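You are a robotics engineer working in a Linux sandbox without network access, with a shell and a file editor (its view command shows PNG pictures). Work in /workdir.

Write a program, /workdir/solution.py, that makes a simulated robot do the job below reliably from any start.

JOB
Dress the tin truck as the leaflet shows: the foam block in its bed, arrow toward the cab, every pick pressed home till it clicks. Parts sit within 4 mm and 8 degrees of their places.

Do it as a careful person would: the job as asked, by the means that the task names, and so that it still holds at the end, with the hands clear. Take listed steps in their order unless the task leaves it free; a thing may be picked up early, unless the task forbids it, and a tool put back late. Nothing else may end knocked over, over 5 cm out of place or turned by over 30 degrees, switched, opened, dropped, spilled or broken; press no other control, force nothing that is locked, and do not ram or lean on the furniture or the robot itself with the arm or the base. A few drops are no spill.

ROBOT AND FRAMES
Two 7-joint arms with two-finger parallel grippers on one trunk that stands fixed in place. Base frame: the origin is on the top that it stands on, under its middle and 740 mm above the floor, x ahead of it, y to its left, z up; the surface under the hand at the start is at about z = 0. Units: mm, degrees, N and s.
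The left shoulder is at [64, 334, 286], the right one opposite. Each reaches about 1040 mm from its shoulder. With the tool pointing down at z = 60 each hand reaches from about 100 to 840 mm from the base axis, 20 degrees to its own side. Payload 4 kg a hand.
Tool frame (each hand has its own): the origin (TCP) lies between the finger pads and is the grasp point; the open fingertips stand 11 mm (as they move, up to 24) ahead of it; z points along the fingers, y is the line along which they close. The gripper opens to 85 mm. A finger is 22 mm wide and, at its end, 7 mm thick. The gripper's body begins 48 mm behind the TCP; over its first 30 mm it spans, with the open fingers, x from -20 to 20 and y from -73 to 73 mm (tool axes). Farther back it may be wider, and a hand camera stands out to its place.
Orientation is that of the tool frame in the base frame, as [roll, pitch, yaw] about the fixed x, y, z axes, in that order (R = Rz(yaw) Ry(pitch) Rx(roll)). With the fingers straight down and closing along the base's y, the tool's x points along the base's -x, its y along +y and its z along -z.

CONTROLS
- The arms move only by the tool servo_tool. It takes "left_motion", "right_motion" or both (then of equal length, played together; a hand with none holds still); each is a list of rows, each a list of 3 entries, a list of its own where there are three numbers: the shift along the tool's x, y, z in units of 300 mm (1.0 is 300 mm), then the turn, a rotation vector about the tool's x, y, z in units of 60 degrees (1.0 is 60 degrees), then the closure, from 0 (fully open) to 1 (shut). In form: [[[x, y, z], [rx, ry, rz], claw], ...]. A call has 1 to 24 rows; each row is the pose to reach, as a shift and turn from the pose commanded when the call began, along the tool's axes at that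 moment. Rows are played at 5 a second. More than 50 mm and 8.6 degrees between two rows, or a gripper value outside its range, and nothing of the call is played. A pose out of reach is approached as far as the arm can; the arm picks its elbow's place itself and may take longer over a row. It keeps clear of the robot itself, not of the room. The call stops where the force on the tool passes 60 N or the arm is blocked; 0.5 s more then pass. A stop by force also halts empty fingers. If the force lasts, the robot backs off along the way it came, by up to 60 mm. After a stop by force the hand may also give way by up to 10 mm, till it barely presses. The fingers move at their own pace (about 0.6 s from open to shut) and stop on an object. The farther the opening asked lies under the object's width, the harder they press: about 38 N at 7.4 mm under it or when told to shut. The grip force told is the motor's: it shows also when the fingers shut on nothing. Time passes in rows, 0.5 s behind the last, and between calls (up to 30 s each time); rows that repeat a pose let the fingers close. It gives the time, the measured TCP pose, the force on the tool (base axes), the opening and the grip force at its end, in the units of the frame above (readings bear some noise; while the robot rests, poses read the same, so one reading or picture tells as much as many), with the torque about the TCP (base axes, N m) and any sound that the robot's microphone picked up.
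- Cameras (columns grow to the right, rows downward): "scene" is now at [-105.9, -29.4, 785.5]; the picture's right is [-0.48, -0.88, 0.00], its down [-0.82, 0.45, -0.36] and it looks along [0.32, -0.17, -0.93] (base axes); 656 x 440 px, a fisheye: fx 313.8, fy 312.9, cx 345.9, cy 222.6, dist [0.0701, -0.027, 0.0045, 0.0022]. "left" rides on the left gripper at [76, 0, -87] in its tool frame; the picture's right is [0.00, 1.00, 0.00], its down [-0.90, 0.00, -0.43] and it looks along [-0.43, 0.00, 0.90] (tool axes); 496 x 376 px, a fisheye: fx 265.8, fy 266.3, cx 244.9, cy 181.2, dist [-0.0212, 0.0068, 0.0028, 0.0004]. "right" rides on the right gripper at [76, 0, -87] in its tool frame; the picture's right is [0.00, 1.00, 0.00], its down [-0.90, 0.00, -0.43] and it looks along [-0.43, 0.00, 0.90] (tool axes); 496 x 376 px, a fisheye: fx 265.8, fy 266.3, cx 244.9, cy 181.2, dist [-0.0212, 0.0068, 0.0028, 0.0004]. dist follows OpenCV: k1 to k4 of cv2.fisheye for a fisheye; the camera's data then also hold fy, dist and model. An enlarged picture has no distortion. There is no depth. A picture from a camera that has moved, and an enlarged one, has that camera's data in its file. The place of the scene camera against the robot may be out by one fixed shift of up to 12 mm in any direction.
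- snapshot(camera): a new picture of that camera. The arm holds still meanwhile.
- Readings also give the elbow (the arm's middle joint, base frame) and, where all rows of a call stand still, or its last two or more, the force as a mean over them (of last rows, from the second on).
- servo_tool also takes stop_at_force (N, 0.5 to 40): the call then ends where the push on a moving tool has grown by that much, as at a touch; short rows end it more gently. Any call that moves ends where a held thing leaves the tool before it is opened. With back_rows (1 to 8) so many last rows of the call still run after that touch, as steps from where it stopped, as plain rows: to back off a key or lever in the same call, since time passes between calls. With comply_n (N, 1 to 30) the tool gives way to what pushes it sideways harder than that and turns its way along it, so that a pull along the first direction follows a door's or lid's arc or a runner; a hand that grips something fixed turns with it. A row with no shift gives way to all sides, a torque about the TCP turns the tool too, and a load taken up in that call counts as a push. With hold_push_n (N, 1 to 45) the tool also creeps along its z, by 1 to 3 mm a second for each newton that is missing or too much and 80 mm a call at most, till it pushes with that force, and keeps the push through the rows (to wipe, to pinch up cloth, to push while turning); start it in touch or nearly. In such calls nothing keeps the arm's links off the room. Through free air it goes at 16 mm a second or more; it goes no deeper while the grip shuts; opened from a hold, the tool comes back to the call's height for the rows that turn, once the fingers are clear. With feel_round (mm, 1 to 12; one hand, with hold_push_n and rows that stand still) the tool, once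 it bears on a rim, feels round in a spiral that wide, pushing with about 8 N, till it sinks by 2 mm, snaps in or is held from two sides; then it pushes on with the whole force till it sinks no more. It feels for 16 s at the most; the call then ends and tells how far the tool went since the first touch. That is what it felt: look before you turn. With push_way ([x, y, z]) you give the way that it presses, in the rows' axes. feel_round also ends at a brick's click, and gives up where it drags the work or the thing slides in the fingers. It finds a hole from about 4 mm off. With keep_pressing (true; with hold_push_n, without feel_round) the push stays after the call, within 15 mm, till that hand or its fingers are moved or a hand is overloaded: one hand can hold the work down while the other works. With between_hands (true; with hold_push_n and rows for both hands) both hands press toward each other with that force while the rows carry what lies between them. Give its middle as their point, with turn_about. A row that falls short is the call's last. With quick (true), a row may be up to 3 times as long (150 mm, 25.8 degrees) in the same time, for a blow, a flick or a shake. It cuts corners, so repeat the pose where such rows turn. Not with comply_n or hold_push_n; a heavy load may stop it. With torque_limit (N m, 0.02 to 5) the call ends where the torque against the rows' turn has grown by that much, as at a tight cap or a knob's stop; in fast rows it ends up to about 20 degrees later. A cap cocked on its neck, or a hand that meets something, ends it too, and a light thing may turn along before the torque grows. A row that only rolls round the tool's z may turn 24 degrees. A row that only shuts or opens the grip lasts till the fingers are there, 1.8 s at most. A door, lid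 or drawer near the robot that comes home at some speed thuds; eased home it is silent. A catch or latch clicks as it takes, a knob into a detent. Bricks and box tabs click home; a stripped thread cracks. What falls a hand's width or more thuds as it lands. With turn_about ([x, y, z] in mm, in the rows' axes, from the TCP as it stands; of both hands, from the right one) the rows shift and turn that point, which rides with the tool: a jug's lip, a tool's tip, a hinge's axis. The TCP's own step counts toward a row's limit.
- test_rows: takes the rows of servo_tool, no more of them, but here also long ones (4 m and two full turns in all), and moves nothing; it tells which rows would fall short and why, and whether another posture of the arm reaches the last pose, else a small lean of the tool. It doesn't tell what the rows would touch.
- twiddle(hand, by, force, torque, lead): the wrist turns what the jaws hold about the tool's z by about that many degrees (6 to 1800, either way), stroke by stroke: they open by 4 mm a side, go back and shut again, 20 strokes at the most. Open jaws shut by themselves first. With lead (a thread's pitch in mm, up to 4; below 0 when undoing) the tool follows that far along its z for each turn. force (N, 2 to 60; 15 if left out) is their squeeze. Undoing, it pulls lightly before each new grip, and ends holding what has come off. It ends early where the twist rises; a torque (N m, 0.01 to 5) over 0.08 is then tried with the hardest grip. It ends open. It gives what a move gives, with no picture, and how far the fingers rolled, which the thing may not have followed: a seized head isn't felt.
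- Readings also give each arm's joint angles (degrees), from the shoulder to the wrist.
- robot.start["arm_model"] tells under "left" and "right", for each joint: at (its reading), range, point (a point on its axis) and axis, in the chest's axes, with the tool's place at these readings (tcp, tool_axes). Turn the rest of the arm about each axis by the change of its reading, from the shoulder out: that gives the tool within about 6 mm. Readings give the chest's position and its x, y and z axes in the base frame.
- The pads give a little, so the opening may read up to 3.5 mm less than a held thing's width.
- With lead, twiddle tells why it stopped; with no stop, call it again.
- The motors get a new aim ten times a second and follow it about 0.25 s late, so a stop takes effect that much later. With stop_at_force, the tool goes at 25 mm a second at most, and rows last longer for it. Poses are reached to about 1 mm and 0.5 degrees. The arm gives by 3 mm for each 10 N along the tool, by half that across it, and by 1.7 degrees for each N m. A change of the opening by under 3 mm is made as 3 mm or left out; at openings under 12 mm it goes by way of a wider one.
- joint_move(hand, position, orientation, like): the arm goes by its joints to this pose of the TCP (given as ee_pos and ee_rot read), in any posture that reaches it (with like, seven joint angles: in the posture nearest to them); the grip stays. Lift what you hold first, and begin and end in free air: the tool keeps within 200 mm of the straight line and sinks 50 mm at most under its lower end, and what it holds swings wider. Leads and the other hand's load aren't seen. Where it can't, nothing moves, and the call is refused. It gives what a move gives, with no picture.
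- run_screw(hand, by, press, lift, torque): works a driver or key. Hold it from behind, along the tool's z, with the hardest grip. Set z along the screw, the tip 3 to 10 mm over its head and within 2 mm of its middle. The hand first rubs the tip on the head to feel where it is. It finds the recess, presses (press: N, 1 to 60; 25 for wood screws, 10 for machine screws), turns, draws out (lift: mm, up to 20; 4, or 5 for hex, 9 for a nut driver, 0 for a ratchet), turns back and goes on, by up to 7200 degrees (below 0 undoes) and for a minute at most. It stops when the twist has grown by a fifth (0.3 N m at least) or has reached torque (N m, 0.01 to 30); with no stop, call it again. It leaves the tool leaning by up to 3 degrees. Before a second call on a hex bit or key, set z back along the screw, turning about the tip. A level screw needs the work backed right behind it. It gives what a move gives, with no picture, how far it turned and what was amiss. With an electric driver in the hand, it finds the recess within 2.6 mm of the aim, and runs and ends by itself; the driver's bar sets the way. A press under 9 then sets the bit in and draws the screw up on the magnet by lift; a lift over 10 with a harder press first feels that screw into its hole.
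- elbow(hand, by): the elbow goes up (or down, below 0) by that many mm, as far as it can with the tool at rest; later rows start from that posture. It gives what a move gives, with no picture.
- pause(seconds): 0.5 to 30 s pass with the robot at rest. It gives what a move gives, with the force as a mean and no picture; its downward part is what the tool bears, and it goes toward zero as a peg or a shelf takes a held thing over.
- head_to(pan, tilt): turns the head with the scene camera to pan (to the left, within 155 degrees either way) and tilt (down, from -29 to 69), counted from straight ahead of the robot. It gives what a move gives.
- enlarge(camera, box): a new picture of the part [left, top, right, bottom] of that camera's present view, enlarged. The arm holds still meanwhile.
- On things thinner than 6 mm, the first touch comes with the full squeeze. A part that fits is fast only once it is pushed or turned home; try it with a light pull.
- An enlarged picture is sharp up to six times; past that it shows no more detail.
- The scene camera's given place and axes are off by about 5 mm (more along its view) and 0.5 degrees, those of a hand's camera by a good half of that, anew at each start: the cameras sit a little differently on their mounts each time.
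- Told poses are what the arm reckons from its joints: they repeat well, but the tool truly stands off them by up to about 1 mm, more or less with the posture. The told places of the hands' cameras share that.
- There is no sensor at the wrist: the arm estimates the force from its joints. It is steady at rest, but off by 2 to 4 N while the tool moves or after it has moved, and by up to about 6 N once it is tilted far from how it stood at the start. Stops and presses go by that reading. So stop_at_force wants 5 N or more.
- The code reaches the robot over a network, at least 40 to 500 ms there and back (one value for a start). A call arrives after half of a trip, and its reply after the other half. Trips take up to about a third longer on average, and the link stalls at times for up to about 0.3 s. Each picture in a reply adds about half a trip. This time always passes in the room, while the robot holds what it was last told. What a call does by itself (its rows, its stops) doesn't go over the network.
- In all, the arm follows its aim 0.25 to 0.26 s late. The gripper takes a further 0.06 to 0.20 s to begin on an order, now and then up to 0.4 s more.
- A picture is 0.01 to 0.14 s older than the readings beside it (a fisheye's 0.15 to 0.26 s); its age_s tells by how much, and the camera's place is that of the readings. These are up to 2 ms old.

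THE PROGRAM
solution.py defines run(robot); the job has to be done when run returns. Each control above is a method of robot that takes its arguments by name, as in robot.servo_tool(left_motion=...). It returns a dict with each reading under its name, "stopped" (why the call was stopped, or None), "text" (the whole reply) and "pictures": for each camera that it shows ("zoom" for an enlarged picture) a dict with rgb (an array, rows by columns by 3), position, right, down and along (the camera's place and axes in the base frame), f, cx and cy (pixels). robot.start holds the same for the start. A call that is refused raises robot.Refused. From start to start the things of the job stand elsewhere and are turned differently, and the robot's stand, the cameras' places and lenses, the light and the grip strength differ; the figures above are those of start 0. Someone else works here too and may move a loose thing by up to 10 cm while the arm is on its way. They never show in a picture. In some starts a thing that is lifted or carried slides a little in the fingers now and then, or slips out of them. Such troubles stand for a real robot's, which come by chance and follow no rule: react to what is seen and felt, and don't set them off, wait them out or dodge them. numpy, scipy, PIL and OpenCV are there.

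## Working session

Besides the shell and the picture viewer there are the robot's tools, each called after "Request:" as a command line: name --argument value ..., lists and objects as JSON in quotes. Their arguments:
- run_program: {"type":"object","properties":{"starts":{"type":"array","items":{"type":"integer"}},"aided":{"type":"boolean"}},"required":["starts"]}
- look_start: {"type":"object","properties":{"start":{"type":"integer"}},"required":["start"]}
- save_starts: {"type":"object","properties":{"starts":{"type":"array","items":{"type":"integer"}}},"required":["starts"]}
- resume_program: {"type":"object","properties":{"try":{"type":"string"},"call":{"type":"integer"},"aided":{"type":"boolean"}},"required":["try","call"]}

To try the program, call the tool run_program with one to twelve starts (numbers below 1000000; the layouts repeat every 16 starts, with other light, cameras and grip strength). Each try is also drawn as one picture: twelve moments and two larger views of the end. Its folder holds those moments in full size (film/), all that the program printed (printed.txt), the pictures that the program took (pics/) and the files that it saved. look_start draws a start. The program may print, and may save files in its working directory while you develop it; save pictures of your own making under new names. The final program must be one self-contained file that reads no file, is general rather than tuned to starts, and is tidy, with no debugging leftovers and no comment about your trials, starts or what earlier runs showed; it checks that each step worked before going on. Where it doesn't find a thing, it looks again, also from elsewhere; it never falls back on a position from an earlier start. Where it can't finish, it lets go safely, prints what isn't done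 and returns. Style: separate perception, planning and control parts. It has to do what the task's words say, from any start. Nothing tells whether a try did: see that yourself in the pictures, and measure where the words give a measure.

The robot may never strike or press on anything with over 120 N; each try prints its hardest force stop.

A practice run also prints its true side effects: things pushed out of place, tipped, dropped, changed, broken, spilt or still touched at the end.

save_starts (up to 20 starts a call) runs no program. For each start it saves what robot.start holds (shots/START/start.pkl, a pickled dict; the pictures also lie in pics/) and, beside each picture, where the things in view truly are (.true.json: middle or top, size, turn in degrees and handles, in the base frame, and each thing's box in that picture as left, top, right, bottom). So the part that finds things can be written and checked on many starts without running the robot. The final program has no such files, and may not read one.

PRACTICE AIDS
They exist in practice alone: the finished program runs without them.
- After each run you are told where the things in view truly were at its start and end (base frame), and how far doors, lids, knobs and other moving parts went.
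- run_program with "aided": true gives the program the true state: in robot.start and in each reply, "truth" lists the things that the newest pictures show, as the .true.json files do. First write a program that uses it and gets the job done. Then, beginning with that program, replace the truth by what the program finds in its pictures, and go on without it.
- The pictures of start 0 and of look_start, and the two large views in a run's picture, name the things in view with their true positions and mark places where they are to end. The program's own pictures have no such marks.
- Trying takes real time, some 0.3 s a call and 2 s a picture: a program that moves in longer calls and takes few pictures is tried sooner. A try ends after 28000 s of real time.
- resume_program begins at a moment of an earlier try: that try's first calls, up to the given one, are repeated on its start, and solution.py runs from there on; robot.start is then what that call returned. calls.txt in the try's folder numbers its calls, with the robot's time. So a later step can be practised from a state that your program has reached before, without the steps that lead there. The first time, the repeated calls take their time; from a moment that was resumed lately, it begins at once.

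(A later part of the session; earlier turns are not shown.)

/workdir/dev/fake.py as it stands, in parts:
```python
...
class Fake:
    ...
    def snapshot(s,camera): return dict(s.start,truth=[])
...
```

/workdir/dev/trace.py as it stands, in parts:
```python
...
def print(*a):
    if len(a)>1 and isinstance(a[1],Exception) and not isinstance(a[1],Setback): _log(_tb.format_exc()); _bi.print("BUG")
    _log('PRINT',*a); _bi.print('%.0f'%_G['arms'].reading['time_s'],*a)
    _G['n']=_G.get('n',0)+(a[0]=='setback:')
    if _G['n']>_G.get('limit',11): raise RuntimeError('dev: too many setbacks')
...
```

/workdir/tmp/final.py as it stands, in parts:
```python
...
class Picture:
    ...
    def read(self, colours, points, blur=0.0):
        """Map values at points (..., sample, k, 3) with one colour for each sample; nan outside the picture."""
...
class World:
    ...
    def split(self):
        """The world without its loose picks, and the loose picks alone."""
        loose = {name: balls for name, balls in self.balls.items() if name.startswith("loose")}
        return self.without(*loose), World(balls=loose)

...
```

```bash
cd /workdir; cat > tmp/cs.py <<'EOF'
import sys,glob,os,cv2,numpy as np
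d,a,b=sys.argv[1],int(sys.argv[2]),int(sys.argv[3]); size=int(sys.argv[4]) if len(sys.argv)>4 else 220; cols=1540//size
fs=sorted((f for f in glob.glob(f'runs/{d}/pics/*.png') if a<=int(os.path.basename(f).split('_')[0])<=b),key=lambda f:int(os.path.basename(f).split('_')[0]))
ims=[]
for f in fs:
    im=cv2.resize(cv2.imread(f),(size,size),interpolation=cv2.INTER_AREA); cv2.putText(im,os.path.basename(f).split('_')[0],(3,16),0,0.55,(0,255,255),2); ims.append(im)
while len(ims)%cols: ims.append(np.zeros_like(ims[0]))
cv2.imwrite('tmp/o.png',np.vstack([np.hstack(ims[i:i+cols]) for i in range(0,len(ims),cols)]))
EOF
python tmp/cs.py 037_start101 170 440; grep -n "left arm did not" -B14 -A3 runs/038_start101/log.txt | cut -c1-200
```

```text
172- 618.3 #247 p63  measure
173- 618.3 #249 p65   inhand <purple blossom [ 225. -316.  236.] ax[ -2   0 100] s0.74 sp1.3 err[-0.8 -1.8 -1. ] dt0(t1)> [ 0.9  0.8 -1. ] [0.5 1.  0.5]
174- 618.3 #249 p65  insert 2
175- 624.9 #251 p65     . l [ 298.3 -310.1  203.6] F [ 1.2 -1.  -1.4] gap 43.9 26.5  
176- 626.6 #252 p65     . l [ 297.8 -309.9  195.4] F [ 0.9 -0.9 -1.6] gap 43.9 26.6  
177- 631.6 #253 p65     . l [ 298.  -310.3  182.1] F [ 1.6 -1.  -1.5] gap 43.9 26.6  
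178- 633.2 #254 p65     . l [ 298.3 -310.2  176.8] F [ 0.2 -1.2 -1.1] gap 43.9 26.3  
179- 633.2 #254 p65  = insert <ins yaw60 short14 c3.6> 
180- 634.8 #255 p65    . l [ 298.3 -310.2  176.9] F [ 0.2 -1.2 -1.1] gap 51.2 0.0  
181- 636.8 #256 p65  press_round <purple blossom [ 293. -315.  152.] ax[  0   0 100] s0.00 sp9.0 err[ 0.1 -1.2 11.6] dt0(t0)> 2
182- 646.4 #259 p65   joint_move left [  72.   67.   80.    2.  -79.  112. -100.] [  70.   69.    0.    0.    0.  112. -100.] None None
183- 646.4 #259 p65   park right
184- 653.4 #261 p65   joint_move left [ 73.  66.  67.   5. -65. 112. -98.] [  71.   68.   50.    1.  -50.  112. -100.] None None
185- 656.9 #262 p65   joint_move left [ 72.  67.  50.   3. -49. 112. -99.] [  71.   68.   24.    1.  -23.  112. -100.] None None
186: 656.9 #262 p65  !! press_round the left arm did not get to its goal
187: 656.9 #262 p65 !! plant the left arm did not get to its goal
188: 656.9 #262 p65 PRINT setback: the left arm did not get to its goal
189- 656.9 #262 p65 plant 2
190- 656.9 #262 p65  examine <purple blossom [ 293. -315.  152.] ax[  0   0 100] s0.00 sp9.0 err[ 0.1 -1.2 11.6] dt0(t0)>
191- 672.8 #269 p67   = find (<purple blossom [ 288. -326.  141.] ax[16 43 89] s0.60 sp14.3 err[ -4.6 -11.8   0.9] dt27(t0)>) 
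```

View /workdir/tmp/o.png

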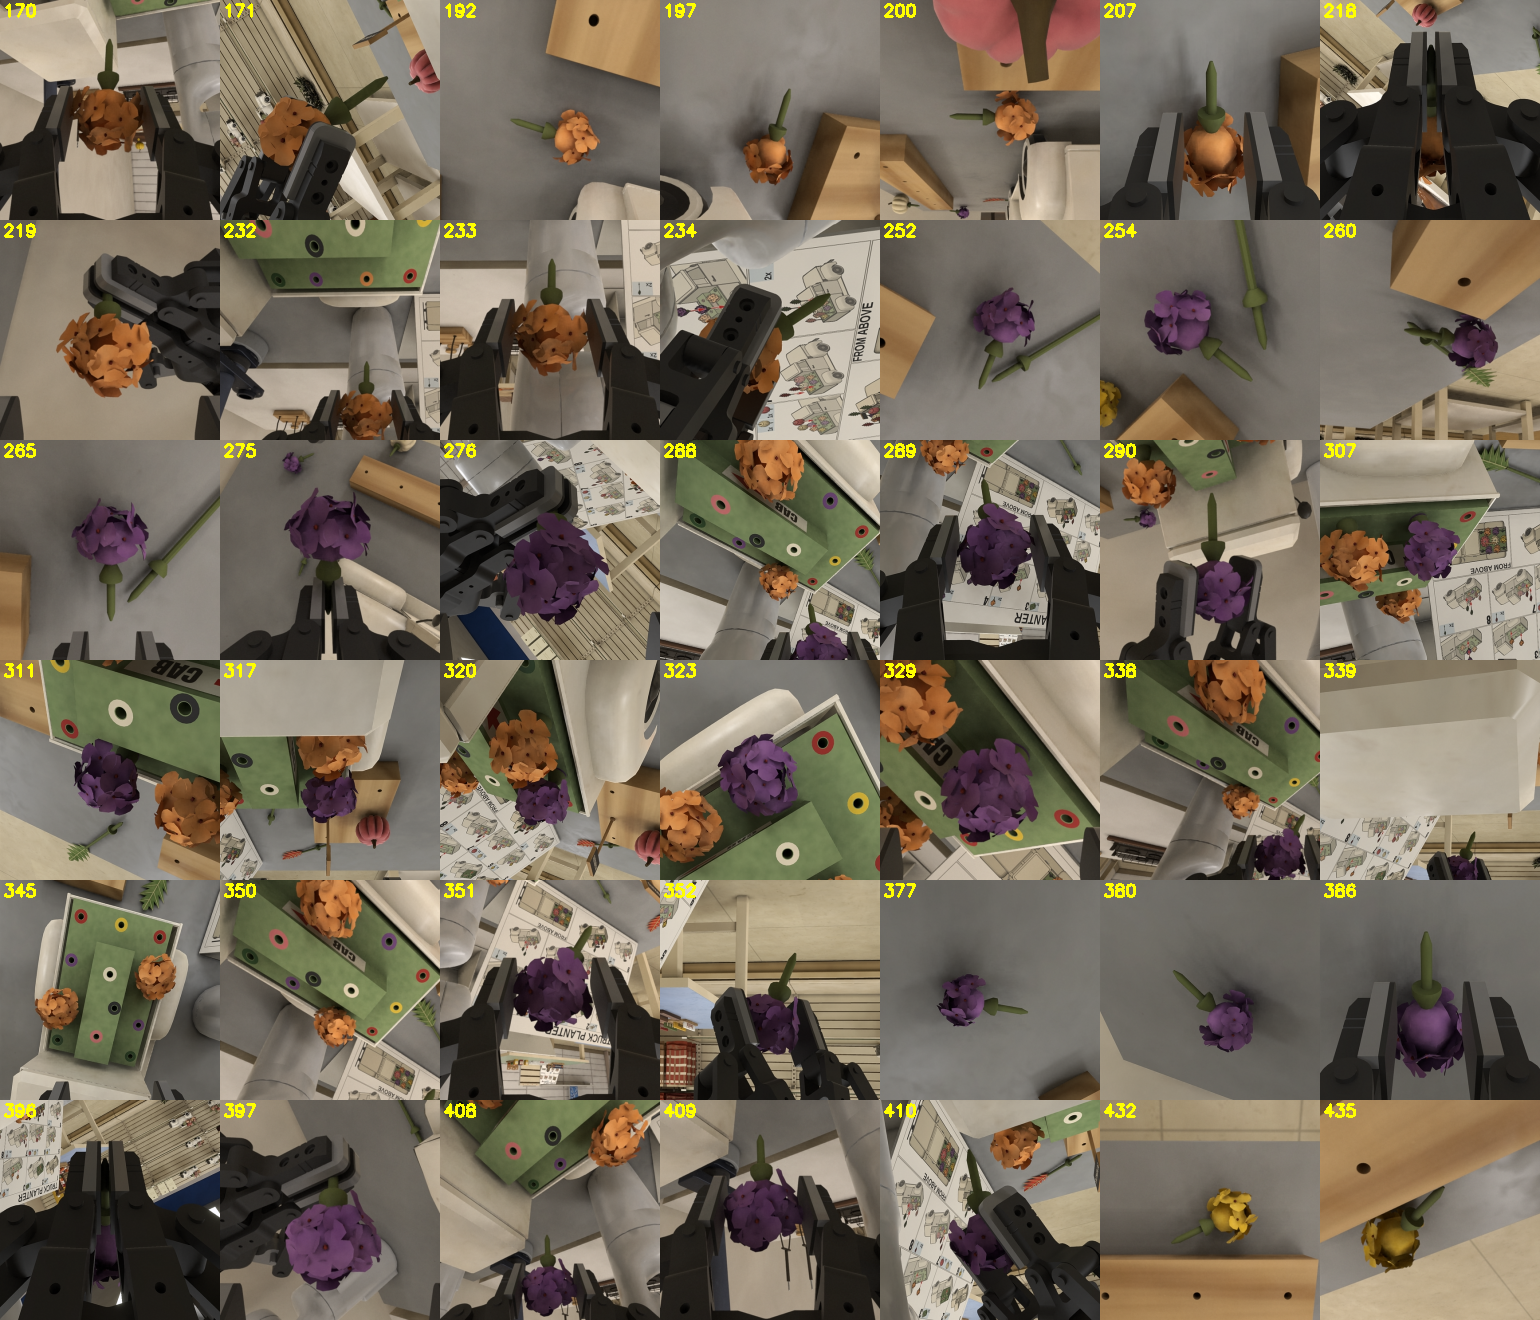

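```bash
cd /workdir; sed -n '290,378p' runs/037_start101/calls.txt | paste - - - - ; sed -n '191,240p' runs/038_start101/log.txt | cut -c1-200; grep -n "def posture_cost" -A14 src/*.py; grep -n "def reachable" -A16 src/*.py;  grep -n "def best_pose" -A32 src/*.py; grep -n "def pressing_poses" -A22 src/*.py
```

```text
290 756.4 s joint_move	291 759.5 s joint_move	292 760.1 s enlarge	293 761.2 s enlarge
294 765.8 s joint_move	295 769.6 s joint_move	296 772.1 s joint_move	297 774.4 s joint_move
298 774.9 s enlarge	299 780.6 s joint_move	300 784.9 s joint_move	301 788.8 s joint_move
302 791.7 s joint_move	303 792.2 s enlarge	304 793.2 s enlarge	305 794.0 s enlarge
306 796.9 s joint_move	307 799.4 s servo_tool	308 801.0 s servo_tool	309 805.8 s servo_tool
310 808.0 s servo_tool	311 809.8 s servo_tool	312 811.8 s servo_tool	313 814.0 s joint_move
314 816.3 s joint_move	315 818.2 s servo_tool	316 820.7 s servo_tool	317 823.7 s servo_tool
318 825.0 s servo_tool	319 826.2 s servo_tool	320 827.5 s servo_tool	321 828.7 s servo_tool
322 829.9 s servo_tool	323 831.2 s servo_tool	324 832.4 s servo_tool	325 833.7 s servo_tool
326 835.1 s servo_tool	327 838.3 s joint_move	328 841.2 s joint_move	329 841.7 s enlarge
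330 845.0 s joint_move	331 847.8 s joint_move	332 848.4 s enlarge	333 852.9 s servo_tool
334 856.0 s joint_move	335 858.8 s joint_move	336 860.5 s joint_move	337 861.1 s enlarge
338 863.6 s servo_tool	339 866.0 s servo_tool	340 867.9 s servo_tool	341 872.2 s servo_tool
342 874.9 s servo_tool	343 878.7 s joint_move	344 882.0 s joint_move	345 885.3 s joint_move
346 887.1 s joint_move	347 887.7 s enlarge	348 888.5 s enlarge	349 891.4 s servo_tool
350 893.8 s servo_tool	351 896.1 s servo_tool	352 898.0 s servo_tool	353 900.2 s servo_tool
354 903.7 s joint_move	355 905.8 s joint_move	356 907.6 s joint_move	357 910.2 s joint_move
358 910.8 s enlarge	359 911.8 s enlarge	360 912.5 s enlarge	361 914.6 s joint_move
362 917.2 s servo_tool	363 918.7 s servo_tool	364 923.5 s servo_tool	365 925.0 s servo_tool
366 926.7 s servo_tool	367 928.8 s servo_tool	368 932.2 s joint_move	369 935.6 s joint_move
370 937.9 s joint_move	371 939.8 s joint_move	372 941.8 s servo_tool	373 944.0 s servo_tool
374 947.6 s servo_tool	375 948.8 s servo_tool	376 950.0 s servo_tool	377 951.2 s servo_tool
378 952.6 s servo_tool			
 672.8 #269 p67   = find (<purple blossom [ 288. -326.  141.] ax[16 43 89] s0.60 sp14.3 err[ -4.6 -11.8   0.9] dt27(t0)>) 
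 691.7 #277 p69   = find (<purple blossom [ 292. -316.  139.] ax[  0   0 100] s0.59 sp2.3 err[-1.1 -2.4 -0.8] dt0(t0)>) 
 691.7 #277 p69  = examine (<purple blossom [ 292. -316.  139.] ax[  0   0 100] s0.59 sp2.3 err[-1.1 -2.4 -0.8] dt0(t0)>,()) 
 691.7 #277 p69  press_round <purple blossom [ 292. -316.  139.] ax[  0   0 100] s0.59 sp2.3 err[-1.1 -2.4 -0.8] dt0(t0)> 2
 691.7 #277 p69   park left
 703.4 #280 p69     . r [ 292.8 -315.5  246.4] F [ 3.2 -0.8  1.5] gap 0.0 22.6  
 706.0 #281 p69     . r [ 292.2 -315.1  207.6] F [ 0.9 -0.7  1.7] gap 0.0 23.1  
 706.0 #281 p69   push_home right [[ 293.1 -315.3  196.3] z[   0    0 -100] x[87 50  0]]
 708.6 #282 p69      . r [ 294.7 -315.3  197.9] F [-0.6 -0.5  9.8] gap 0.0 18.0  
 709.8 #283 p69      . r [ 295.  -314.8  196.9] F [-1.   0.  12.9] gap 0.0 18.2  snap
 711.0 #284 p69   = push_home True 
 712.6 #285 p69 plant 3
 712.6 #285 p69  examine <purple blossom [457. 265.  14.] ax[ 50 -68  54] s0.56 sp16.4 err[-24.1  26.3  -9.4] dt-33(t90)>
 726.5 #292 p71   = find (<purple blossom [481. 238.  23.] ax[-75  66   0] s0.76 sp1.9 err[-0.5 -1.2  0.1] dt-0(t90)>) 
 726.5 #292 p71  = examine (<purple blossom [481. 238.  23.] ax[-75  66   0] s0.76 sp1.9 err[-0.5 -1.2  0.1] dt-0(t90)>,()) 
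 726.5 #292 p71  = best_taking <left <stem z-20 lean90 bite10.0 op22> c0.0 dep[0. 0. 0.]> 
 726.5 #292 p71  take <purple blossom [481. 238.  23.] ax[-75  66   0] s0.76 sp1.9 err[-0.5 -1.2  0.1] dt-0(t90)> <left <stem z-20 lean90 bite10.0 op22> c0.0 dep[0. 0. 0.]> ()
 731.4 #293 p71     . l [469.  272.3 419.6] F [ 1.8 -0.8 -1.1] gap 22.4 0.1  
 744.9 #297 p71   aim_again left <purple blossom [481. 238.  23.] ax[-75  66   0] s0.76 sp1.9 err[-0.5 -1.2  0.1] dt-0(t90)> <stem z-20 lean90 bite10.0 op22> ()
 744.9 #298 p72   = aim_again [[504.7 222.4  35.6] z[-21 -23 -95] x[ 75 -66   0]] 
 748.0 #299 p72     . l [509.6 227.4  59.3] F [ 2.  -1.5 -0.8] gap 22.4 0.0  
 750.5 #300 p72     . l [504.2 223.1  35.9] F [-0.4 -1.  -1.8] gap 22.4 0.0  
 752.3 #301 p72     . l [504.3 223.3  35.7] F [-0.2 -1.2 -1.8] gap 5.0 24.9  
 756.5 #302 p72     . l [504.9 223.  106.1] F [ 0.9 -1.  -1.1] gap 5.0 25.0  
 756.5 #302 p72  hand_over <head z20 lean28 bite9.0 op59>
 759.3 #303 p72     . r [357.7 249.  113.5] F [ 2.6 -0.1 -0.2] gap 59.7 0.1  
 759.3 #303 p72   park right
 783.9 #310 p72   joint_move right [ 69.   2.  -7. 109.  33.  46. 130.] [ 77.   1.   1. 109.  33.  47. 130.] None None
 785.9 #311 p72   joint_move right [ 76.  -2. -17. 123.  37.  35. 144.] [ 94.  -2.  -0. 123.  39.  36. 143.] None None
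 785.9 #311 p72   measure
 785.9 #313 p74    inhand <purple blossom [173. 110. 220.] ax[-26  -1  96] s0.57 sp2.0 err[-0.3 -1.1  1.3] dt-2(t17)> [1.  0.7 2.9] [-0.  -1.6  0.3]
 785.9 #313 p74    inhand <purple blossom [163. 107. 231.] ax[-49 -11  86] s0.43 sp1.8 err[-10.3  -3.5  12.4] dt14(t17)> [ 0.6  0.3 17.2] [ 0.1 14.1 -0. ]
 790.1 #314 p74     . r [157.9  92.8 263.1] F [1.6 0.6 0.7] gap 59.7 0.0  
 792.5 #315 p74     . r [165.6 103.7 242.8] F [ 1.8 -0.6  1.6] gap 59.7 0.0  
 794.9 #316 p74     . r [165.3 103.8 242.9] F [ 1.7 -0.3  1.7] gap 43.6 27.1  
 796.5 #317 p74     . l [193.5 117.1 196.5] F [ 2.2 -2.  -3.8] gap 18.2 0.1  
 798.8 #318 p74  show 3
 822.5 #327 p75   follow_foam True [0.1 0.9 0.4] -0.1 [ 248.3 -293.1   46. ]
 822.5 #327 p75   truth [('bare tin ', [247.0, -160.0, 124.0], 90.0, 0), ('floral fo', [249.0, -292.0, 102.0], 90.0, 0)]
 822.5 #327 p75  = show True 
 822.5 #327 p75  measure
 822.5 #329 p77   inhand <purple blossom [ 156. -262.  264.] ax[  0  -1 100] s0.74 sp1.1 err[-1.7  0.8 -0.3] dt-0(t1)> [ 2.   0.2 -1.6] [-0.4 -0.3  0.1]
 822.5 #329 p77  insert 3
 829.4 #331 p77     . r [ 210.1 -266.4  203.6] F [3.5 0.  0.4] gap 43.6 27.1  
 830.9 #332 p77     . r [ 210.2 -266.3  197.1] F [ 2.  -0.3 -0.1] gap 43.6 27.4  
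 836.0 #333 p77     . r [ 210.6 -266.3  182.1] F [-0.4 -0.8  0.6] gap 43.6 26.9  
 837.2 #334 p77     . r [ 210.6 -266.1  180.2] F [ 0.2 -0.3  0.6] gap 43.6 26.9  
 837.2 #334 p77  = insert <ins yaw-15 short17 c8.7> 
 838.9 #335 p77    . r [ 210.5 -266.1  180.1] F [ 1.3 -0.6  0.6] gap 51.2 0.1  
 840.9 #336 p77  press_round <purple blossom [ 203. -262.  155.] ax[  0   0 100] s0.00 sp9.0 err[-0.6  3.6 15.1] dt0(t0)> 3
src/50_world.py:119:def posture_cost(joints):
src/50_world.py-120-    return 0.1 * np.maximum(0, 20 - joint_room(joints)) + 0.05 * np.maximum(0, np.abs(joints[..., 0]) - 85)
src/50_world.py-121-
src/50_world.py-122-
src/50_world.py-123-def waypoints(hand, start, goal):
src/50_world.py-124-    """Postures by which a detour may lead: over and behind its ends, and scattered round the straight way."""
src/50_world.py-125-    ends = np.array([start, goal])
src/50_world.py-126-    tools = forward(hand, ends)[0]
src/50_world.py-127-    near = posture(hand, np.array([shift(rise * Z) @ tools @ shift(-back * Z)
src/50_world.py-128-                                   for rise in (0, 70, 150, 240) for back in (0, 60)][1:]))
src/50_world.py-129-    random = np.random.default_rng(0)
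src/50_world.py-130-    shares = np.clip(random.uniform(-0.15, 1.15, (900, 7)), 0, 1)
src/50_world.py-131-    far = start + (goal - start) * shares + random.normal(size=shares.shape) * DETOUR_SPREAD
src/50_world.py-132-    joints = np.vstack([*near, far])
src/50_world.py-133-    return joints[joint_room(joints) > 3]
src/50_world.py:104:def reachable(world, hand, tools, joint_margin=4.0, link_margin=15.0):
src/50_world.py-105-    """Which tool poses the arm can take, and its joint angles there."""
src/50_world.py-106-    joints = posture(hand, tools)
src/50_world.py-107-    wrist = tools[..., :3, 3] - HAND_LENGTH * tools[..., :3, 2] - SHOULDER[hand]
src/50_world.py-108-    good = np.array((joint_room(joints) > joint_margin) & (np.hypot(wrist[..., 0], wrist[..., 1]) > 90))
src/50_world.py-109-    good[good] = link_room(world, hand, joints[good]) > link_margin
src/50_world.py-110-    return good, joints
src/50_world.py-111-
src/50_world.py-112-
src/50_world.py-113-def effort(start, joints):
src/50_world.py-114-    """Roughly the seconds that it takes from one posture to another."""
src/50_world.py-115-    change = np.abs(joints - start)
src/50_world.py-116-    return (change.max(-1) + 0.3 * change.sum(-1)) / 60
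src/50_world.py-117-
src/50_world.py-118-
src/50_world.py-119-def posture_cost(joints):
src/50_world.py-120-    return 0.1 * np.maximum(0, 20 - joint_room(joints)) + 0.05 * np.maximum(0, np.abs(joints[..., 0]) - 85)
src/52_views.py:26:def best_pose(world, hand, start, tools, costs, balls, margin=25.0, spot=None):
src/52_views.py-27-    """The cheapest of the tool poses that is free and within reach, with its cost; else (None, inf).
src/52_views.py-28-
src/52_views.py-29-    With a `spot`, the arm must also leave its own camera's view of that spot free.
src/52_views.py-30-    """
src/52_views.py-31-    tools, costs = tools.reshape(-1, 4, 4), np.broadcast_to(costs, tools.shape[:-2]).ravel()
src/52_views.py-32-    joints = posture(hand, tools)
src/52_views.py-33-    costs = costs + 0.8 * effort(start, joints) + posture_cost(joints)
src/52_views.py-34-    order = np.argsort(costs)
src/52_views.py-35-    order = order[np.isfinite(costs[order]) & (joint_room(joints[order]) > 8)]
src/52_views.py-36-    for part in np.array_split(order, len(order) // 60 + 1):
src/52_views.py-37-        part = part[reachable(world, hand, tools[part], 8.0, 25.0)[0]]
src/52_views.py-38-        part = part[world.room(place_balls(tools[part], balls)) > margin]
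src/52_views.py-39-        if spot is not None and len(part):
src/52_views.py-40-            sights = sight_balls((tools[part] @ CAMERA_MOUNT)[:, :3, 3], spot)
src/52_views.py-41-            part = part[ball_room(sights, arm_balls(hand, joints[part])[1]) > 0]
src/52_views.py-42-        if len(part):
src/52_views.py-43-            return tools[part[0]], costs[part[0]]
src/52_views.py-44-    return None, np.inf
src/52_views.py-45-
src/52_views.py-46-
src/52_views.py-47-def staleness(hand, tools, used):
src/52_views.py-48-    """The cost of going again where a hand has been in earlier tries, which are (hand, tool pose) pairs."""
src/52_views.py-49-    nearness = [apart(tools, tool) for side, tool in used if side == hand]
src/52_views.py-50-    return 3 * sum((distance < 70) & (angle < 30) for distance, angle in nearness)
src/52_views.py-51-
src/52_views.py-52-
src/52_views.py-53-def sight_balls(eyes, spot):
src/52_views.py-54-    """The cone of view from each eye to a spot, as balls."""
src/52_views.py-55-    balls = chain(eyes, np.broadcast_to(spot, eyes.shape), 0, 10)
src/52_views.py-56-    balls[..., 3] = np.linspace(0, 90, 10)
src/52_views.py-57-    return balls
src/52_views.py-58-
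src/54_grips.py:180:def pressing_poses(kind, hole):
src/54_grips.py-181-    """Tool poses whose fingertips rest on a round pick that is home, their costs, and the fingers' gap."""
src/54_grips.py-182-    gap = 22 if kind in (CREAM, PINK) else 0
src/54_grips.py-183-    leans = np.array([0.0, -8, 8])
src/54_grips.py-184-    tools = turn(Z, ROLLS)[:, None] @ turn(Y, leans) @ turn(X, 180)
src/54_grips.py-185-    return hole @ shift(kind.head * Z) @ tools @ shift((kind.head - kind.top - fingertip(gap)) * Z), np.abs(leans), gap
src/54_grips.py-186-
src/54_grips.py-187-
src/54_grips.py-188-def handover_room(giver, takers):
src/54_grips.py-189-    """The room between two hands on one pick while the second comes and the first goes, for each taker's grip."""
src/54_grips.py-190-    tools, taker = np.array([grip.tool for grip in takers]), takers[0]
src/54_grips.py-191-    going = place_balls(backed(giver.tool, [0, 15, 35]), hand_balls(giver.release + 4))
src/54_grips.py-192-    giving = np.vstack([place_balls(giver.tool, hand_balls(giver.width)), *going])
src/54_grips.py-193-    taking = np.vstack([hand_balls(taker.width),
src/54_grips.py-194-                        *place_balls(shift(-np.outer([0, 15, 35], Z)), hand_balls(taker.opening))])
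src/54_grips.py-195-    fingers = World(balls={"giver": giving[giving[:, 3] < 12]})
src/54_grips.py-196-    return np.min([fingers.room(place_balls(tools, taking[taking[:, 3] < 12]), 12, False),
src/54_grips.py-197-                   ball_room(place_balls(tools, taking[taking[:, 3] >= 12]), giving),
src/54_grips.py-198-                   ball_room(place_balls(tools, taking), giving[giving[:, 3] >= 12])], 0)
src/54_grips.py-199-
src/54_grips.py-200-
src/54_grips.py-201-def find_meeting(world, hand, kind, giver, taker, starts, used=()):
src/54_grips.py-202-    """The pick's frame at which the other hand can best take it over, or None. `starts` are the arms' joints."""
```

```bash
cd /workdir; cat > solution.py <<'EOF'
def run(robot):
    print(robot.start['text'][:1200])
    for c in ('left','right','scene'):
        r=robot.snapshot(camera=c)
        print([(t['name'][:8],t['centre'],t['tilt']) for t in r.get('truth',[]) if 'size' in t and ('purple' in t['name'] or 'foam' in t['name'] or 'tin' in t['name'])])
EOF
grep -n "def joint_room" -A8 src/*.py; grep -n "def posture" -A45 src/20_robot.py; grep -n "LIMITS\|RANGES" src/20_robot.py
```

```text
src/20_robot.py:48:def joint_room(joints):
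src/20_robot.py-49-    return np.minimum(joints - JOINT_LOW, JOINT_HIGH - joints).min(-1)
src/20_robot.py-50-
src/20_robot.py-51-
src/20_robot.py-52-def fingertip(gap):
src/20_robot.py-53-    """How far the fingertips stand ahead of the TCP."""
src/20_robot.py-54-    return -33.2 + np.sqrt(57.2 ** 2 - (gap / 2 - 5.2) ** 2)
src/20_robot.py-55-
src/20_robot.py-56-
35:def posture(hand, tools):
36-    """Joint angles, elbow up, that reach the tool poses. Out of reach, the arm comes out stretched."""
37-    reach = tools[..., :3, 3] - HAND_LENGTH * tools[..., :3, 2] - SHOULDER[hand]
38-    length = np.linalg.norm(reach, axis=-1)
39-    bend = np.arccos(np.clip((length ** 2 - UPPER_ARM ** 2 - FOREARM ** 2) / (2 * UPPER_ARM * FOREARM), -1, 1))
40-    lean = np.arccos(reach[..., 2] / length) - np.arctan2(FOREARM * np.sin(bend), UPPER_ARM + FOREARM * np.cos(bend))
41-    heading = np.arctan2(reach[..., 1], reach[..., 0])
42-    wrist = inverse(turn(Z, np.degrees(heading)) @ turn(Y, np.degrees(lean + bend))) @ tools @ FLANGE
43-    angles = [heading, lean, np.zeros_like(lean), bend, np.arctan2(wrist[..., 1, 2], wrist[..., 0, 2]),
44-              np.arccos(np.clip(wrist[..., 2, 2], -1, 1)), np.arctan2(wrist[..., 2, 1], -wrist[..., 2, 0])]
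45-    return np.degrees(np.stack(angles, -1)) * JOINT_SIGN[hand]
46-
47-
48-def joint_room(joints):
49-    return np.minimum(joints - JOINT_LOW, JOINT_HIGH - joints).min(-1)
50-
51-
52-def fingertip(gap):
53-    """How far the fingertips stand ahead of the TCP."""
54-    return -33.2 + np.sqrt(57.2 ** 2 - (gap / 2 - 5.2) ** 2)
55-
56-
57-@functools.lru_cache(maxsize=None)
58-def hand_balls(gap):
59-    """The gripper with its camera as balls in the tool frame."""
60-    half, tip = gap / 2, fingertip(gap)
61-    crank = (0, 55 + 7 * min(1, gap / 45), -63 - 25 * gap / FULL_GAP)
62-    finger = np.vstack([
63-        grid([-FINGER_HALF_WIDTH, FINGER_HALF_WIDTH], [half + 0.5, half + 6.5], [tip - 0.5], [0.5]),
64-        grid([-7.5, 0, 7.5], [half + 3.5], tip - np.array([3.5, 11, 20, 31]), [3.6]),
65-        grid([-2.5, 2.5], [half + 6.7], tip - np.array([12, 22, 33]), [6.6]),
66-        grid([-7, 7], [half + 8], [tip - 45], [8]),
67-        *(chain((x, half + 24, tip - 50), np.add(crank, (x, 0, 0)), 8.5, 4) for x in (-6, 6)),
68-        *(chain((x, half + 7, tip - 58), (x, 14, -76), 8, 3) for x in (-12, 12))])
69-    body = np.vstack([grid([0], [-10, 10], [-62], [16]), grid([0], [-25, 0, 25], [-84], [19]),
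70-                      grid([-20, 20], [-17, 17], [-116], [16]), chain((0, 0, -135), (0, 0, -200), 40, 3),
71-                      grid([-45], [-9, 9], [-96, -112], [15]), [(80, 0, -101, 20), (52, 0, -118, 10)],
72-                      grid([62], [-28, 0, 28], [-156], [22])])
73-    return np.vstack([finger, finger * (1, -1, 1, 1), body])
74-
75-
76-def arm_balls(hand, joints):
77-    """Tool pose, and the links from shoulder to gripper as balls."""
78-    tool, elbow, wrist = forward(hand, joints)
79-    shoulder = np.broadcast_to(SHOULDER[hand], elbow.shape)
80-    links = np.concatenate([chain(shoulder, elbow, 54, 7)[..., 1:, :], chain(elbow, wrist, 50, 6)[..., 1:, :],
```

Request:
resume_program --try "037_start101" --call 324 --aided true

```text
start 101: the program ran to its end; ended at 835 s after 3 calls; force stops 0; side effects: dt mauve is still touched; picture: runs/039_start101/film.png
truly, at the start (base frame, mm): bare tin truck middle [247.0, -160.0, 124.0], turned 90.0 degrees; floral foam block middle [508.0, -574.0, 56.0], turned -4.0 degrees; orange blossom pick middle [380.0, -394.0, 23.0], turned -2.0 degrees; orange blossom pick middle [579.0, -113.0, 23.0], turned 62.0 degrees; purple blossom pick middle [544.0, -359.0, 23.0], turned -171.0 degrees; purple blossom pick middle [481.0, 239.0, 23.0], turned -41.0 degrees; yellow blossom pick middle [567.0, -224.0, 23.0], turned 115.0 degrees; short red leaf pick middle [245.0, -755.0, 6.0], turned -52.0 degrees; short red leaf pick middle [329.0, 122.0, 6.0], turned 101.0 degrees; tall green leaf pick middle [210.0, -535.0, 6.0], turned 164.0 degrees; tall green leaf pick middle [595.0, -426.0, 5.0], turned 58.0 degrees; pink pumpkin pick middle [372.0, -550.0, 51.0], turned 90.0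 degrees; cream pumpkin pick middle [597.0, 59.0, 26.0], turned -5.0 degrees; black sign pick middle [297.0, -550.0, 69.0], turned 90.0 degrees; bare truck rear wheels middle [248.0, -302.0, 40.0], turned to -0.0 degrees (shut 0.0, open 360.0); square pick rack middle [335.0, -550.0, 17.0], turned 90.0 degrees
truly, at the end (base frame, mm): bare tin truck middle [251.0, -185.0, 124.0], turned 92.0 degrees; floral foam block middle [257.0, -317.0, 104.0], turned 92.0 degrees; orange blossom pick middle [215.0, -340.0, 142.0], turned -137.0 degrees; orange blossom pick middle [303.0, -285.0, 138.0], turned -147.0 degrees; purple blossom pick middle [307.0, -343.0, 146.0], turned 180.0 degrees; purple blossom pick middle [481.0, 239.0, 23.0], turned -41.0 degrees; yellow blossom pick middle [567.0, -224.0, 23.0], turned 115.0 degrees; short red leaf pick middle [245.0, -755.0, 6.0], turned -52.0 degrees; short red leaf pick middle [329.0, 122.0, 6.0], turned 101.0 degrees; tall green leaf pick middle [210.0, -535.0, 6.0], turned 164.0 degrees; tall green leaf pick middle [595.0, -426.0, 5.0], turned 58.0 degrees; pink pumpkin pick middle [372.0, -550.0, 51.0], turned 90.0 degrees; cream pumpkin pick middle [597.0, 59.0, 26.0], turned -5.0 degrees; black sign pick middle [297.0, -550.0, 69.0], turned 90.0 degrees; bare truck rear wheels middle [256.0, -327.0, 40.0], turned to -34.9 degrees (shut 0.0, open 360.0); square pick rack middle [335.0, -550.0, 17.0], turned 90.0 degrees
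truly, parts that move: bare truck rear wheels turns from 0 (shut) to 360 (open) degrees: -0 at the start, -34.9 to 2.3 on the way, -34.9 at the end; bare truck front wheels turns from 0 (shut) to 360 (open) degrees: -0 at the start, -20.8 to 0.2 on the way, -20.8 at the end
time_s: 832.4
left_ee_pos: [319.1, -140.2, 391.9]
left_ee_rot: [-175.9, 68.3, 84.2]
left_wrist_force: [1.8, -1.4, -0.1]
left_wrist_torque: [0.03, 0.11, -0.6]
left_finger_gap: 51.2
left_grasp_force: 0.0
left_joint angles: [29.4, 15.1, -1.9, 111.3, -83.1, 60.5, -61.0]
left_elbow: [157.7, 280.9, 692.1]
right_ee_pos: [307.2, -328.9, 199.3]
right_ee_rot: [179.5, -0.8, 31.5]
right_wrist_force: [2.1, -1.0, 34.8]
right_wrist_torque: [-0.09, 0.17, -0.04]
right_finger_gap: 0.0
right_grasp_force: 17.6
right_joint angles: [1.2, -0.3, 1.3, 129.3, 0.0, 50.0, 31.6]
right_elbow: [58.0, -334.9, 707.0]
right joints allow a turn about the tool's z of: [200.0, -140.0]
chest position: [-0.2, 0.0, 285.9]
chest axes: [[1.0, 0.0, 0.0003], [0.0, 1.0, -0.0004], [-0.0003, 0.0004, 1.0]]
head pan, tilt: [-21.5, 49.6]
[('bare tin', [251.0, -185.0, 124.0], 0), ('floral f', [257.0, -317.0, 104.0], 2), ('purple b', [307.0, -343.0, 146.0], 65), ('purple b', [481.0, 239.0, 23.0], 90)]
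[('bare tin', [251.0, -185.0, 124.0], 0), ('floral f', [257.0, -317.0, 104.0], 2), ('purple b', [307.0, -343.0, 146.0], 65), ('purple b', [481.0, 239.0, 23.0], 90)]
[('bare tin', [251.0, -185.0, 124.0], 0), ('floral f', [257.0, -317.0, 104.0], 2), ('purple b', [307.0, -343.0, 146.0], 65), ('purple b', [481.0, 239.0, 23.0], 90)]
```

```bash
cd /workdir; cat src/74_handling.py; grep -n "JOINT_LOW\b.*=\|JOINT_HIGH.*=" src/20_robot.py; python - <<'EOF'
import glob,re
n=0;bad=[]
for f in sorted(glob.glob('/workdir/runs/0[23]*/log.txt')):
    L=open(f).read().split('\n')
    for i,l in enumerate(L):
        if '= push_home True' in l:
            n+=1
            j=i
            while j>0 and ' plant ' not in L[j]: j-=1
            if not any('snap' in x for x in L[j:i]): bad.append((f,i,L[i-1][:130],L[j][:40]))
print(n,len(bad))
for b in bad: print(b)
EOF
```

```text
# =============================================================================
# The job: handling the picks
# =============================================================================

# How far a pick may sit off its planned place in the fingers: along and about the axes of `Handler.handle`.
GRIP_SLACK = {"stem": (4, 1, 4, 2, 10, 12), "face": (5, 1, 5, 2, 12, 2), "head": (4, 1, 4, 10, 12, 10)}


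class Handler:
    """Takes picks up, passes them between the hands, and lays them down."""

    def __init__(self, arms, scene, pilot, lookout):
        self.arms, self.scene, self.pilot, self.lookout = arms, scene, pilot, lookout
        self.hand = self.kind = self.grip = None    # of the pick that is being carried

    def held(self):
        return Pick(self.kind, self.arms.tool(self.hand) @ inverse(self.grip.tool))

    def handle(self):
        """The point between the fingers, with z along the pick and y across the pads."""
        tool, axis = self.arms.tool(self.hand), self.held().frame[:3, 2]
        return frame_along(axis, place(tool, self.grip.middle), np.cross(tool[:3, 1], axis))

    def hold(self, hand, pick, grip, measured=False):
        """Note that a hand has a pick where it is now. Till it is measured, a blade may sit askew between the pads."""
        self.hand, self.kind = hand, pick.kind
        self.grip = replace(grip, tool=inverse(pick.frame) @ self.arms.tool(hand))
        balls = place_balls(inverse(self.grip.tool), pick.kind.balls)
        if grip.part == "face" and not measured:
            balls[:, 3] += 0.09 * np.linalg.norm(balls[:, :3] - grip.middle, axis=1)
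        self.arms.load[hand] = balls

    def has(self, hand, grip):
        """Whether the fingers' gap fits the grip."""
        return grip.width - 4.2 < self.arms.gap(hand) < grip.width + 5

    def check_hold(self):
        if not self.has(self.hand, self.grip):
            spot, name = self.held().middle, self.kind.name
            self.let_go()
            raise Lost(f"the {name} has slipped out of the fingers", spot)

    def grasp(self, hand, tool, grip):
        """Go in from the stand-off and pinch; if that fails, back out again."""
        arms = self.arms
        stopped = arms.slide(hand, tool @ shift(-40 * Z), tool @ shift(-25 * Z), row_mm=15, stop_at_force=20)
        stopped = stopped or arms.slide(hand, tool, row_mm=4, stop_at_force=8)
        if not stopped or apart(arms.tool(hand), tool)[0] < 4:
            arms.set_gap(hand, grip.width - 8)
            if self.has(hand, grip):
                return
        arms.set_gap(hand, grip.opening)
        arms.slide(hand, tool @ shift(-STAND_OFF * Z))
        raise Setback("the fingers missed the pick")

    def let_go(self, spare=0.0):
        hand, release = self.hand, self.grip.release + spare
        self.arms.load[hand] = np.zeros((0, 4))
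        self.hand = self.kind = self.grip = None
        self.arms.set_gap(hand, release)
        self.arms.slide(hand, self.arms.tool(hand) @ shift(-(45 + 5 * spare) * Z), row_mm=12)

    def take(self, pick, taking, pictures):
        """Take up a loose pick that the pictures show."""
        arms, hand, grip = self.arms, taking.hand, taking.grip
        tool = pick.frame @ grip.tool
        arms.set_gap(hand, grip.opening)
        self.pilot.go(hand, tool @ shift(-STAND_OFF * Z), [tool, shift(taking.departure[-1]) @ tool])
        self.grasp(hand, self.aim_again(hand, pick, grip, pictures), grip)
        self.scene.loose.remove(pick)
        self.hold(hand, pick, grip)
        arms.slide(hand, *(shift(taking.departure) @ arms.tool(hand)), row_mm=5, stop_at_force=15)
        self.check_hold()

    def aim_again(self, hand, pick, grip, pictures):
        """From just before a pick, check that it is still there; gives the corrected tool pose."""
        picture, screens = self.lookout.pick_picture(hand, pick), self.scene.fixtures()
        fit = fit_pick(pick.kind, pick.frame, [*pictures, picture], screens, [1.5] * len(pictures) + [0.3],
                       reaches=(4, 2, 1.5, 1))
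        view = (picture, fit.frame, in_view(pick.kind, fit.frame, picture, screens))
        if pick_score(pick.kind, [view]) < UNSEEN - 0.04 or np.linalg.norm(fit.head - pick.head) > 8:
            self.scene.loose.remove(pick)
            raise Lost(f"the {pick.kind.name} is no longer where it was", pick.middle)
        middle, tool = place(grip.tool, grip.middle), pick.frame @ grip.tool
        correction = place(fit.frame, middle) - place(pick.frame, middle)
        headroom = screens.headroom(place_balls(tool, hand_balls(grip.width)))
        correction[2] = max(correction[2], 0.6 - headroom) if headroom > 1 else 0
        pick.frame = shift(correction) @ pick.frame
        return shift(correction) @ tool

    def best_view(self, tool, needed, shunned=()):
        """The other hand's best pose to see the pick held at a tool pose, clear of the `needed` space; and its cost."""
        pick, world = Pick(self.kind, tool @ inverse(self.grip.tool)), self.scene.world()
        eyes = eyes_round(pick.middle, (25, 40, 55, 68, 80), (220, 330), 20)
        stems = place(pick.frame, np.outer([-pick.kind.foot, -pick.kind.foot / 2, 0], Z))
        holder = np.vstack([arm_balls(self.hand, posture(self.hand, tool))[1],
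                            place_balls(tool, hand_balls(self.grip.width))])
        tools = looking_poses(pick.middle, eyes)
        costs = (pick_view_costs(world.plus(holder=holder), pick, eyes, [place(tool, CAMERA_MOUNT[:3, 3])])
                 + backdrop_costs(world, self.scene.table, pick.kind, eyes, stems))[:, None]
        for view in shunned:
            costs = np.where(apart(tools, view)[1] < 45, np.inf, costs)
        return self.pilot.choose(OTHER[self.hand], tools, costs, world.plus(holder=needed), margin=40, spot=pick.middle)

    def watch(self, needed):
        """Bring the other hand's camera to a good view of the held pick."""
        other, shunned = OTHER[self.hand], []
        for _ in range(4):
            view, _ = self.best_view(self.arms.tool(self.hand), needed, shunned)
            if view is None:
                break
            self.pilot.used.append((other, view))
            with contextlib.suppress(NoWay):
                return self.arms.travel(self.pilot.world(other), other, view)
            shunned.append(view)
        raise NoWay("no place from which to see the pick in the hand")

    def measure(self):
        """Measure the pick in the hand with both hands' cameras, from where they are."""
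        self.check_hold()
        kind, guess, handle = self.kind, self.held(), self.handle()
        pictures = [self.lookout.pick_picture(side, guess) for side in (self.hand, OTHER[self.hand])]

        def fitted(frame):
            return fit_pick(kind, frame, pictures, self.scene.fixtures(), (0.2, 1.0), handle,
                            GRIP_SLACK[self.grip.part])

        fit = best_fit(fitted, kind, guess.frame)
        if fit.score < CLEAR:
            slips = turn(Y, np.arange(-60, 61, 4.0))[:, None] @ shift(grid([-8, 0, 8], [0], [-8, 0, 8]))
            frames = (handle @ slips @ inverse(handle) @ guess.frame).reshape(-1, 4, 4)
            other = best_fit(fitted, kind, frames[rough_scores(kind, frames, pictures).argmax()])
            fit = other if other.score > fit.score + 0.03 else fit
        self.check_hold()
        if fit.score < LIKELY:
            raise Setback(f"the {kind.name} is hard to make out in the hand")
        self.hold(self.hand, fit, self.grip, measured=True)

    def hand_over(self, taker):
        """Pass the pick to the other hand, which takes it with the grip `taker`."""
        arms, hand, other = self.arms, self.hand, OTHER[self.hand]
        frame = find_meeting(self.scene.world(), hand, self.kind, self.grip, taker, arms.postures(), self.pilot.used)
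        if frame is None:
            raise NoWay("no place to pass the pick on")
        arms.set_gap(other, taker.opening)
        self.pilot.go(hand, frame @ self.grip.tool)
        self.check_hold()
        waiting = taker.tool @ shift(-(STAND_OFF + 10) * Z)
        if self.kind.flat:    # the waiting hand would see it edge on
            self.watch(arms.body(hand))
            self.measure()
        arms.travel(self.pilot.world(other), other, self.held().frame @ waiting)
        if not self.kind.flat:
            self.measure()
        self.check_hold()
        pick = self.held()
        tool = pick.frame @ taker.tool
        if handover_room(self.grip, [taker])[0] < 1 or not reachable(self.scene.world(), other, tool[None], 2.0)[0][0]:
            raise Setback("the pick sits in the hand otherwise than planned")
        self.grasp(other, tool, taker)
        self.let_go(4)
        self.hold(other, pick, taker)
        self.check_hold()

    def put_down(self):
        """Lay the pick on a free part of the table."""
        self.check_hold()
        tools, costs = laying_poses(self.scene, self.kind, self.grip)
        goal, _ = self.pilot.choose(self.hand, shift(30 * Z) @ tools, costs, margin=14)
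        if goal is None:
            raise NoWay("no place to lay the pick down")
        self.pilot.go(self.hand, goal)
        self.arms.slide(self.hand, shift(-29 * Z) @ goal, row_mm=3, stop_at_force=6)
        self.check_hold()
        pick = self.held()
        self.let_go(4)
        self.scene.loose.append(pick.toppled())
9:JOINT_LOW = np.array([-150, -126, -175, 14, -170, 12, -170.0])   # the arm is never stretched, the wrist never flipped
10:JOINT_HIGH = np.array([150, 126, 175, 145, 170, 117, 170.0])
332 0
```

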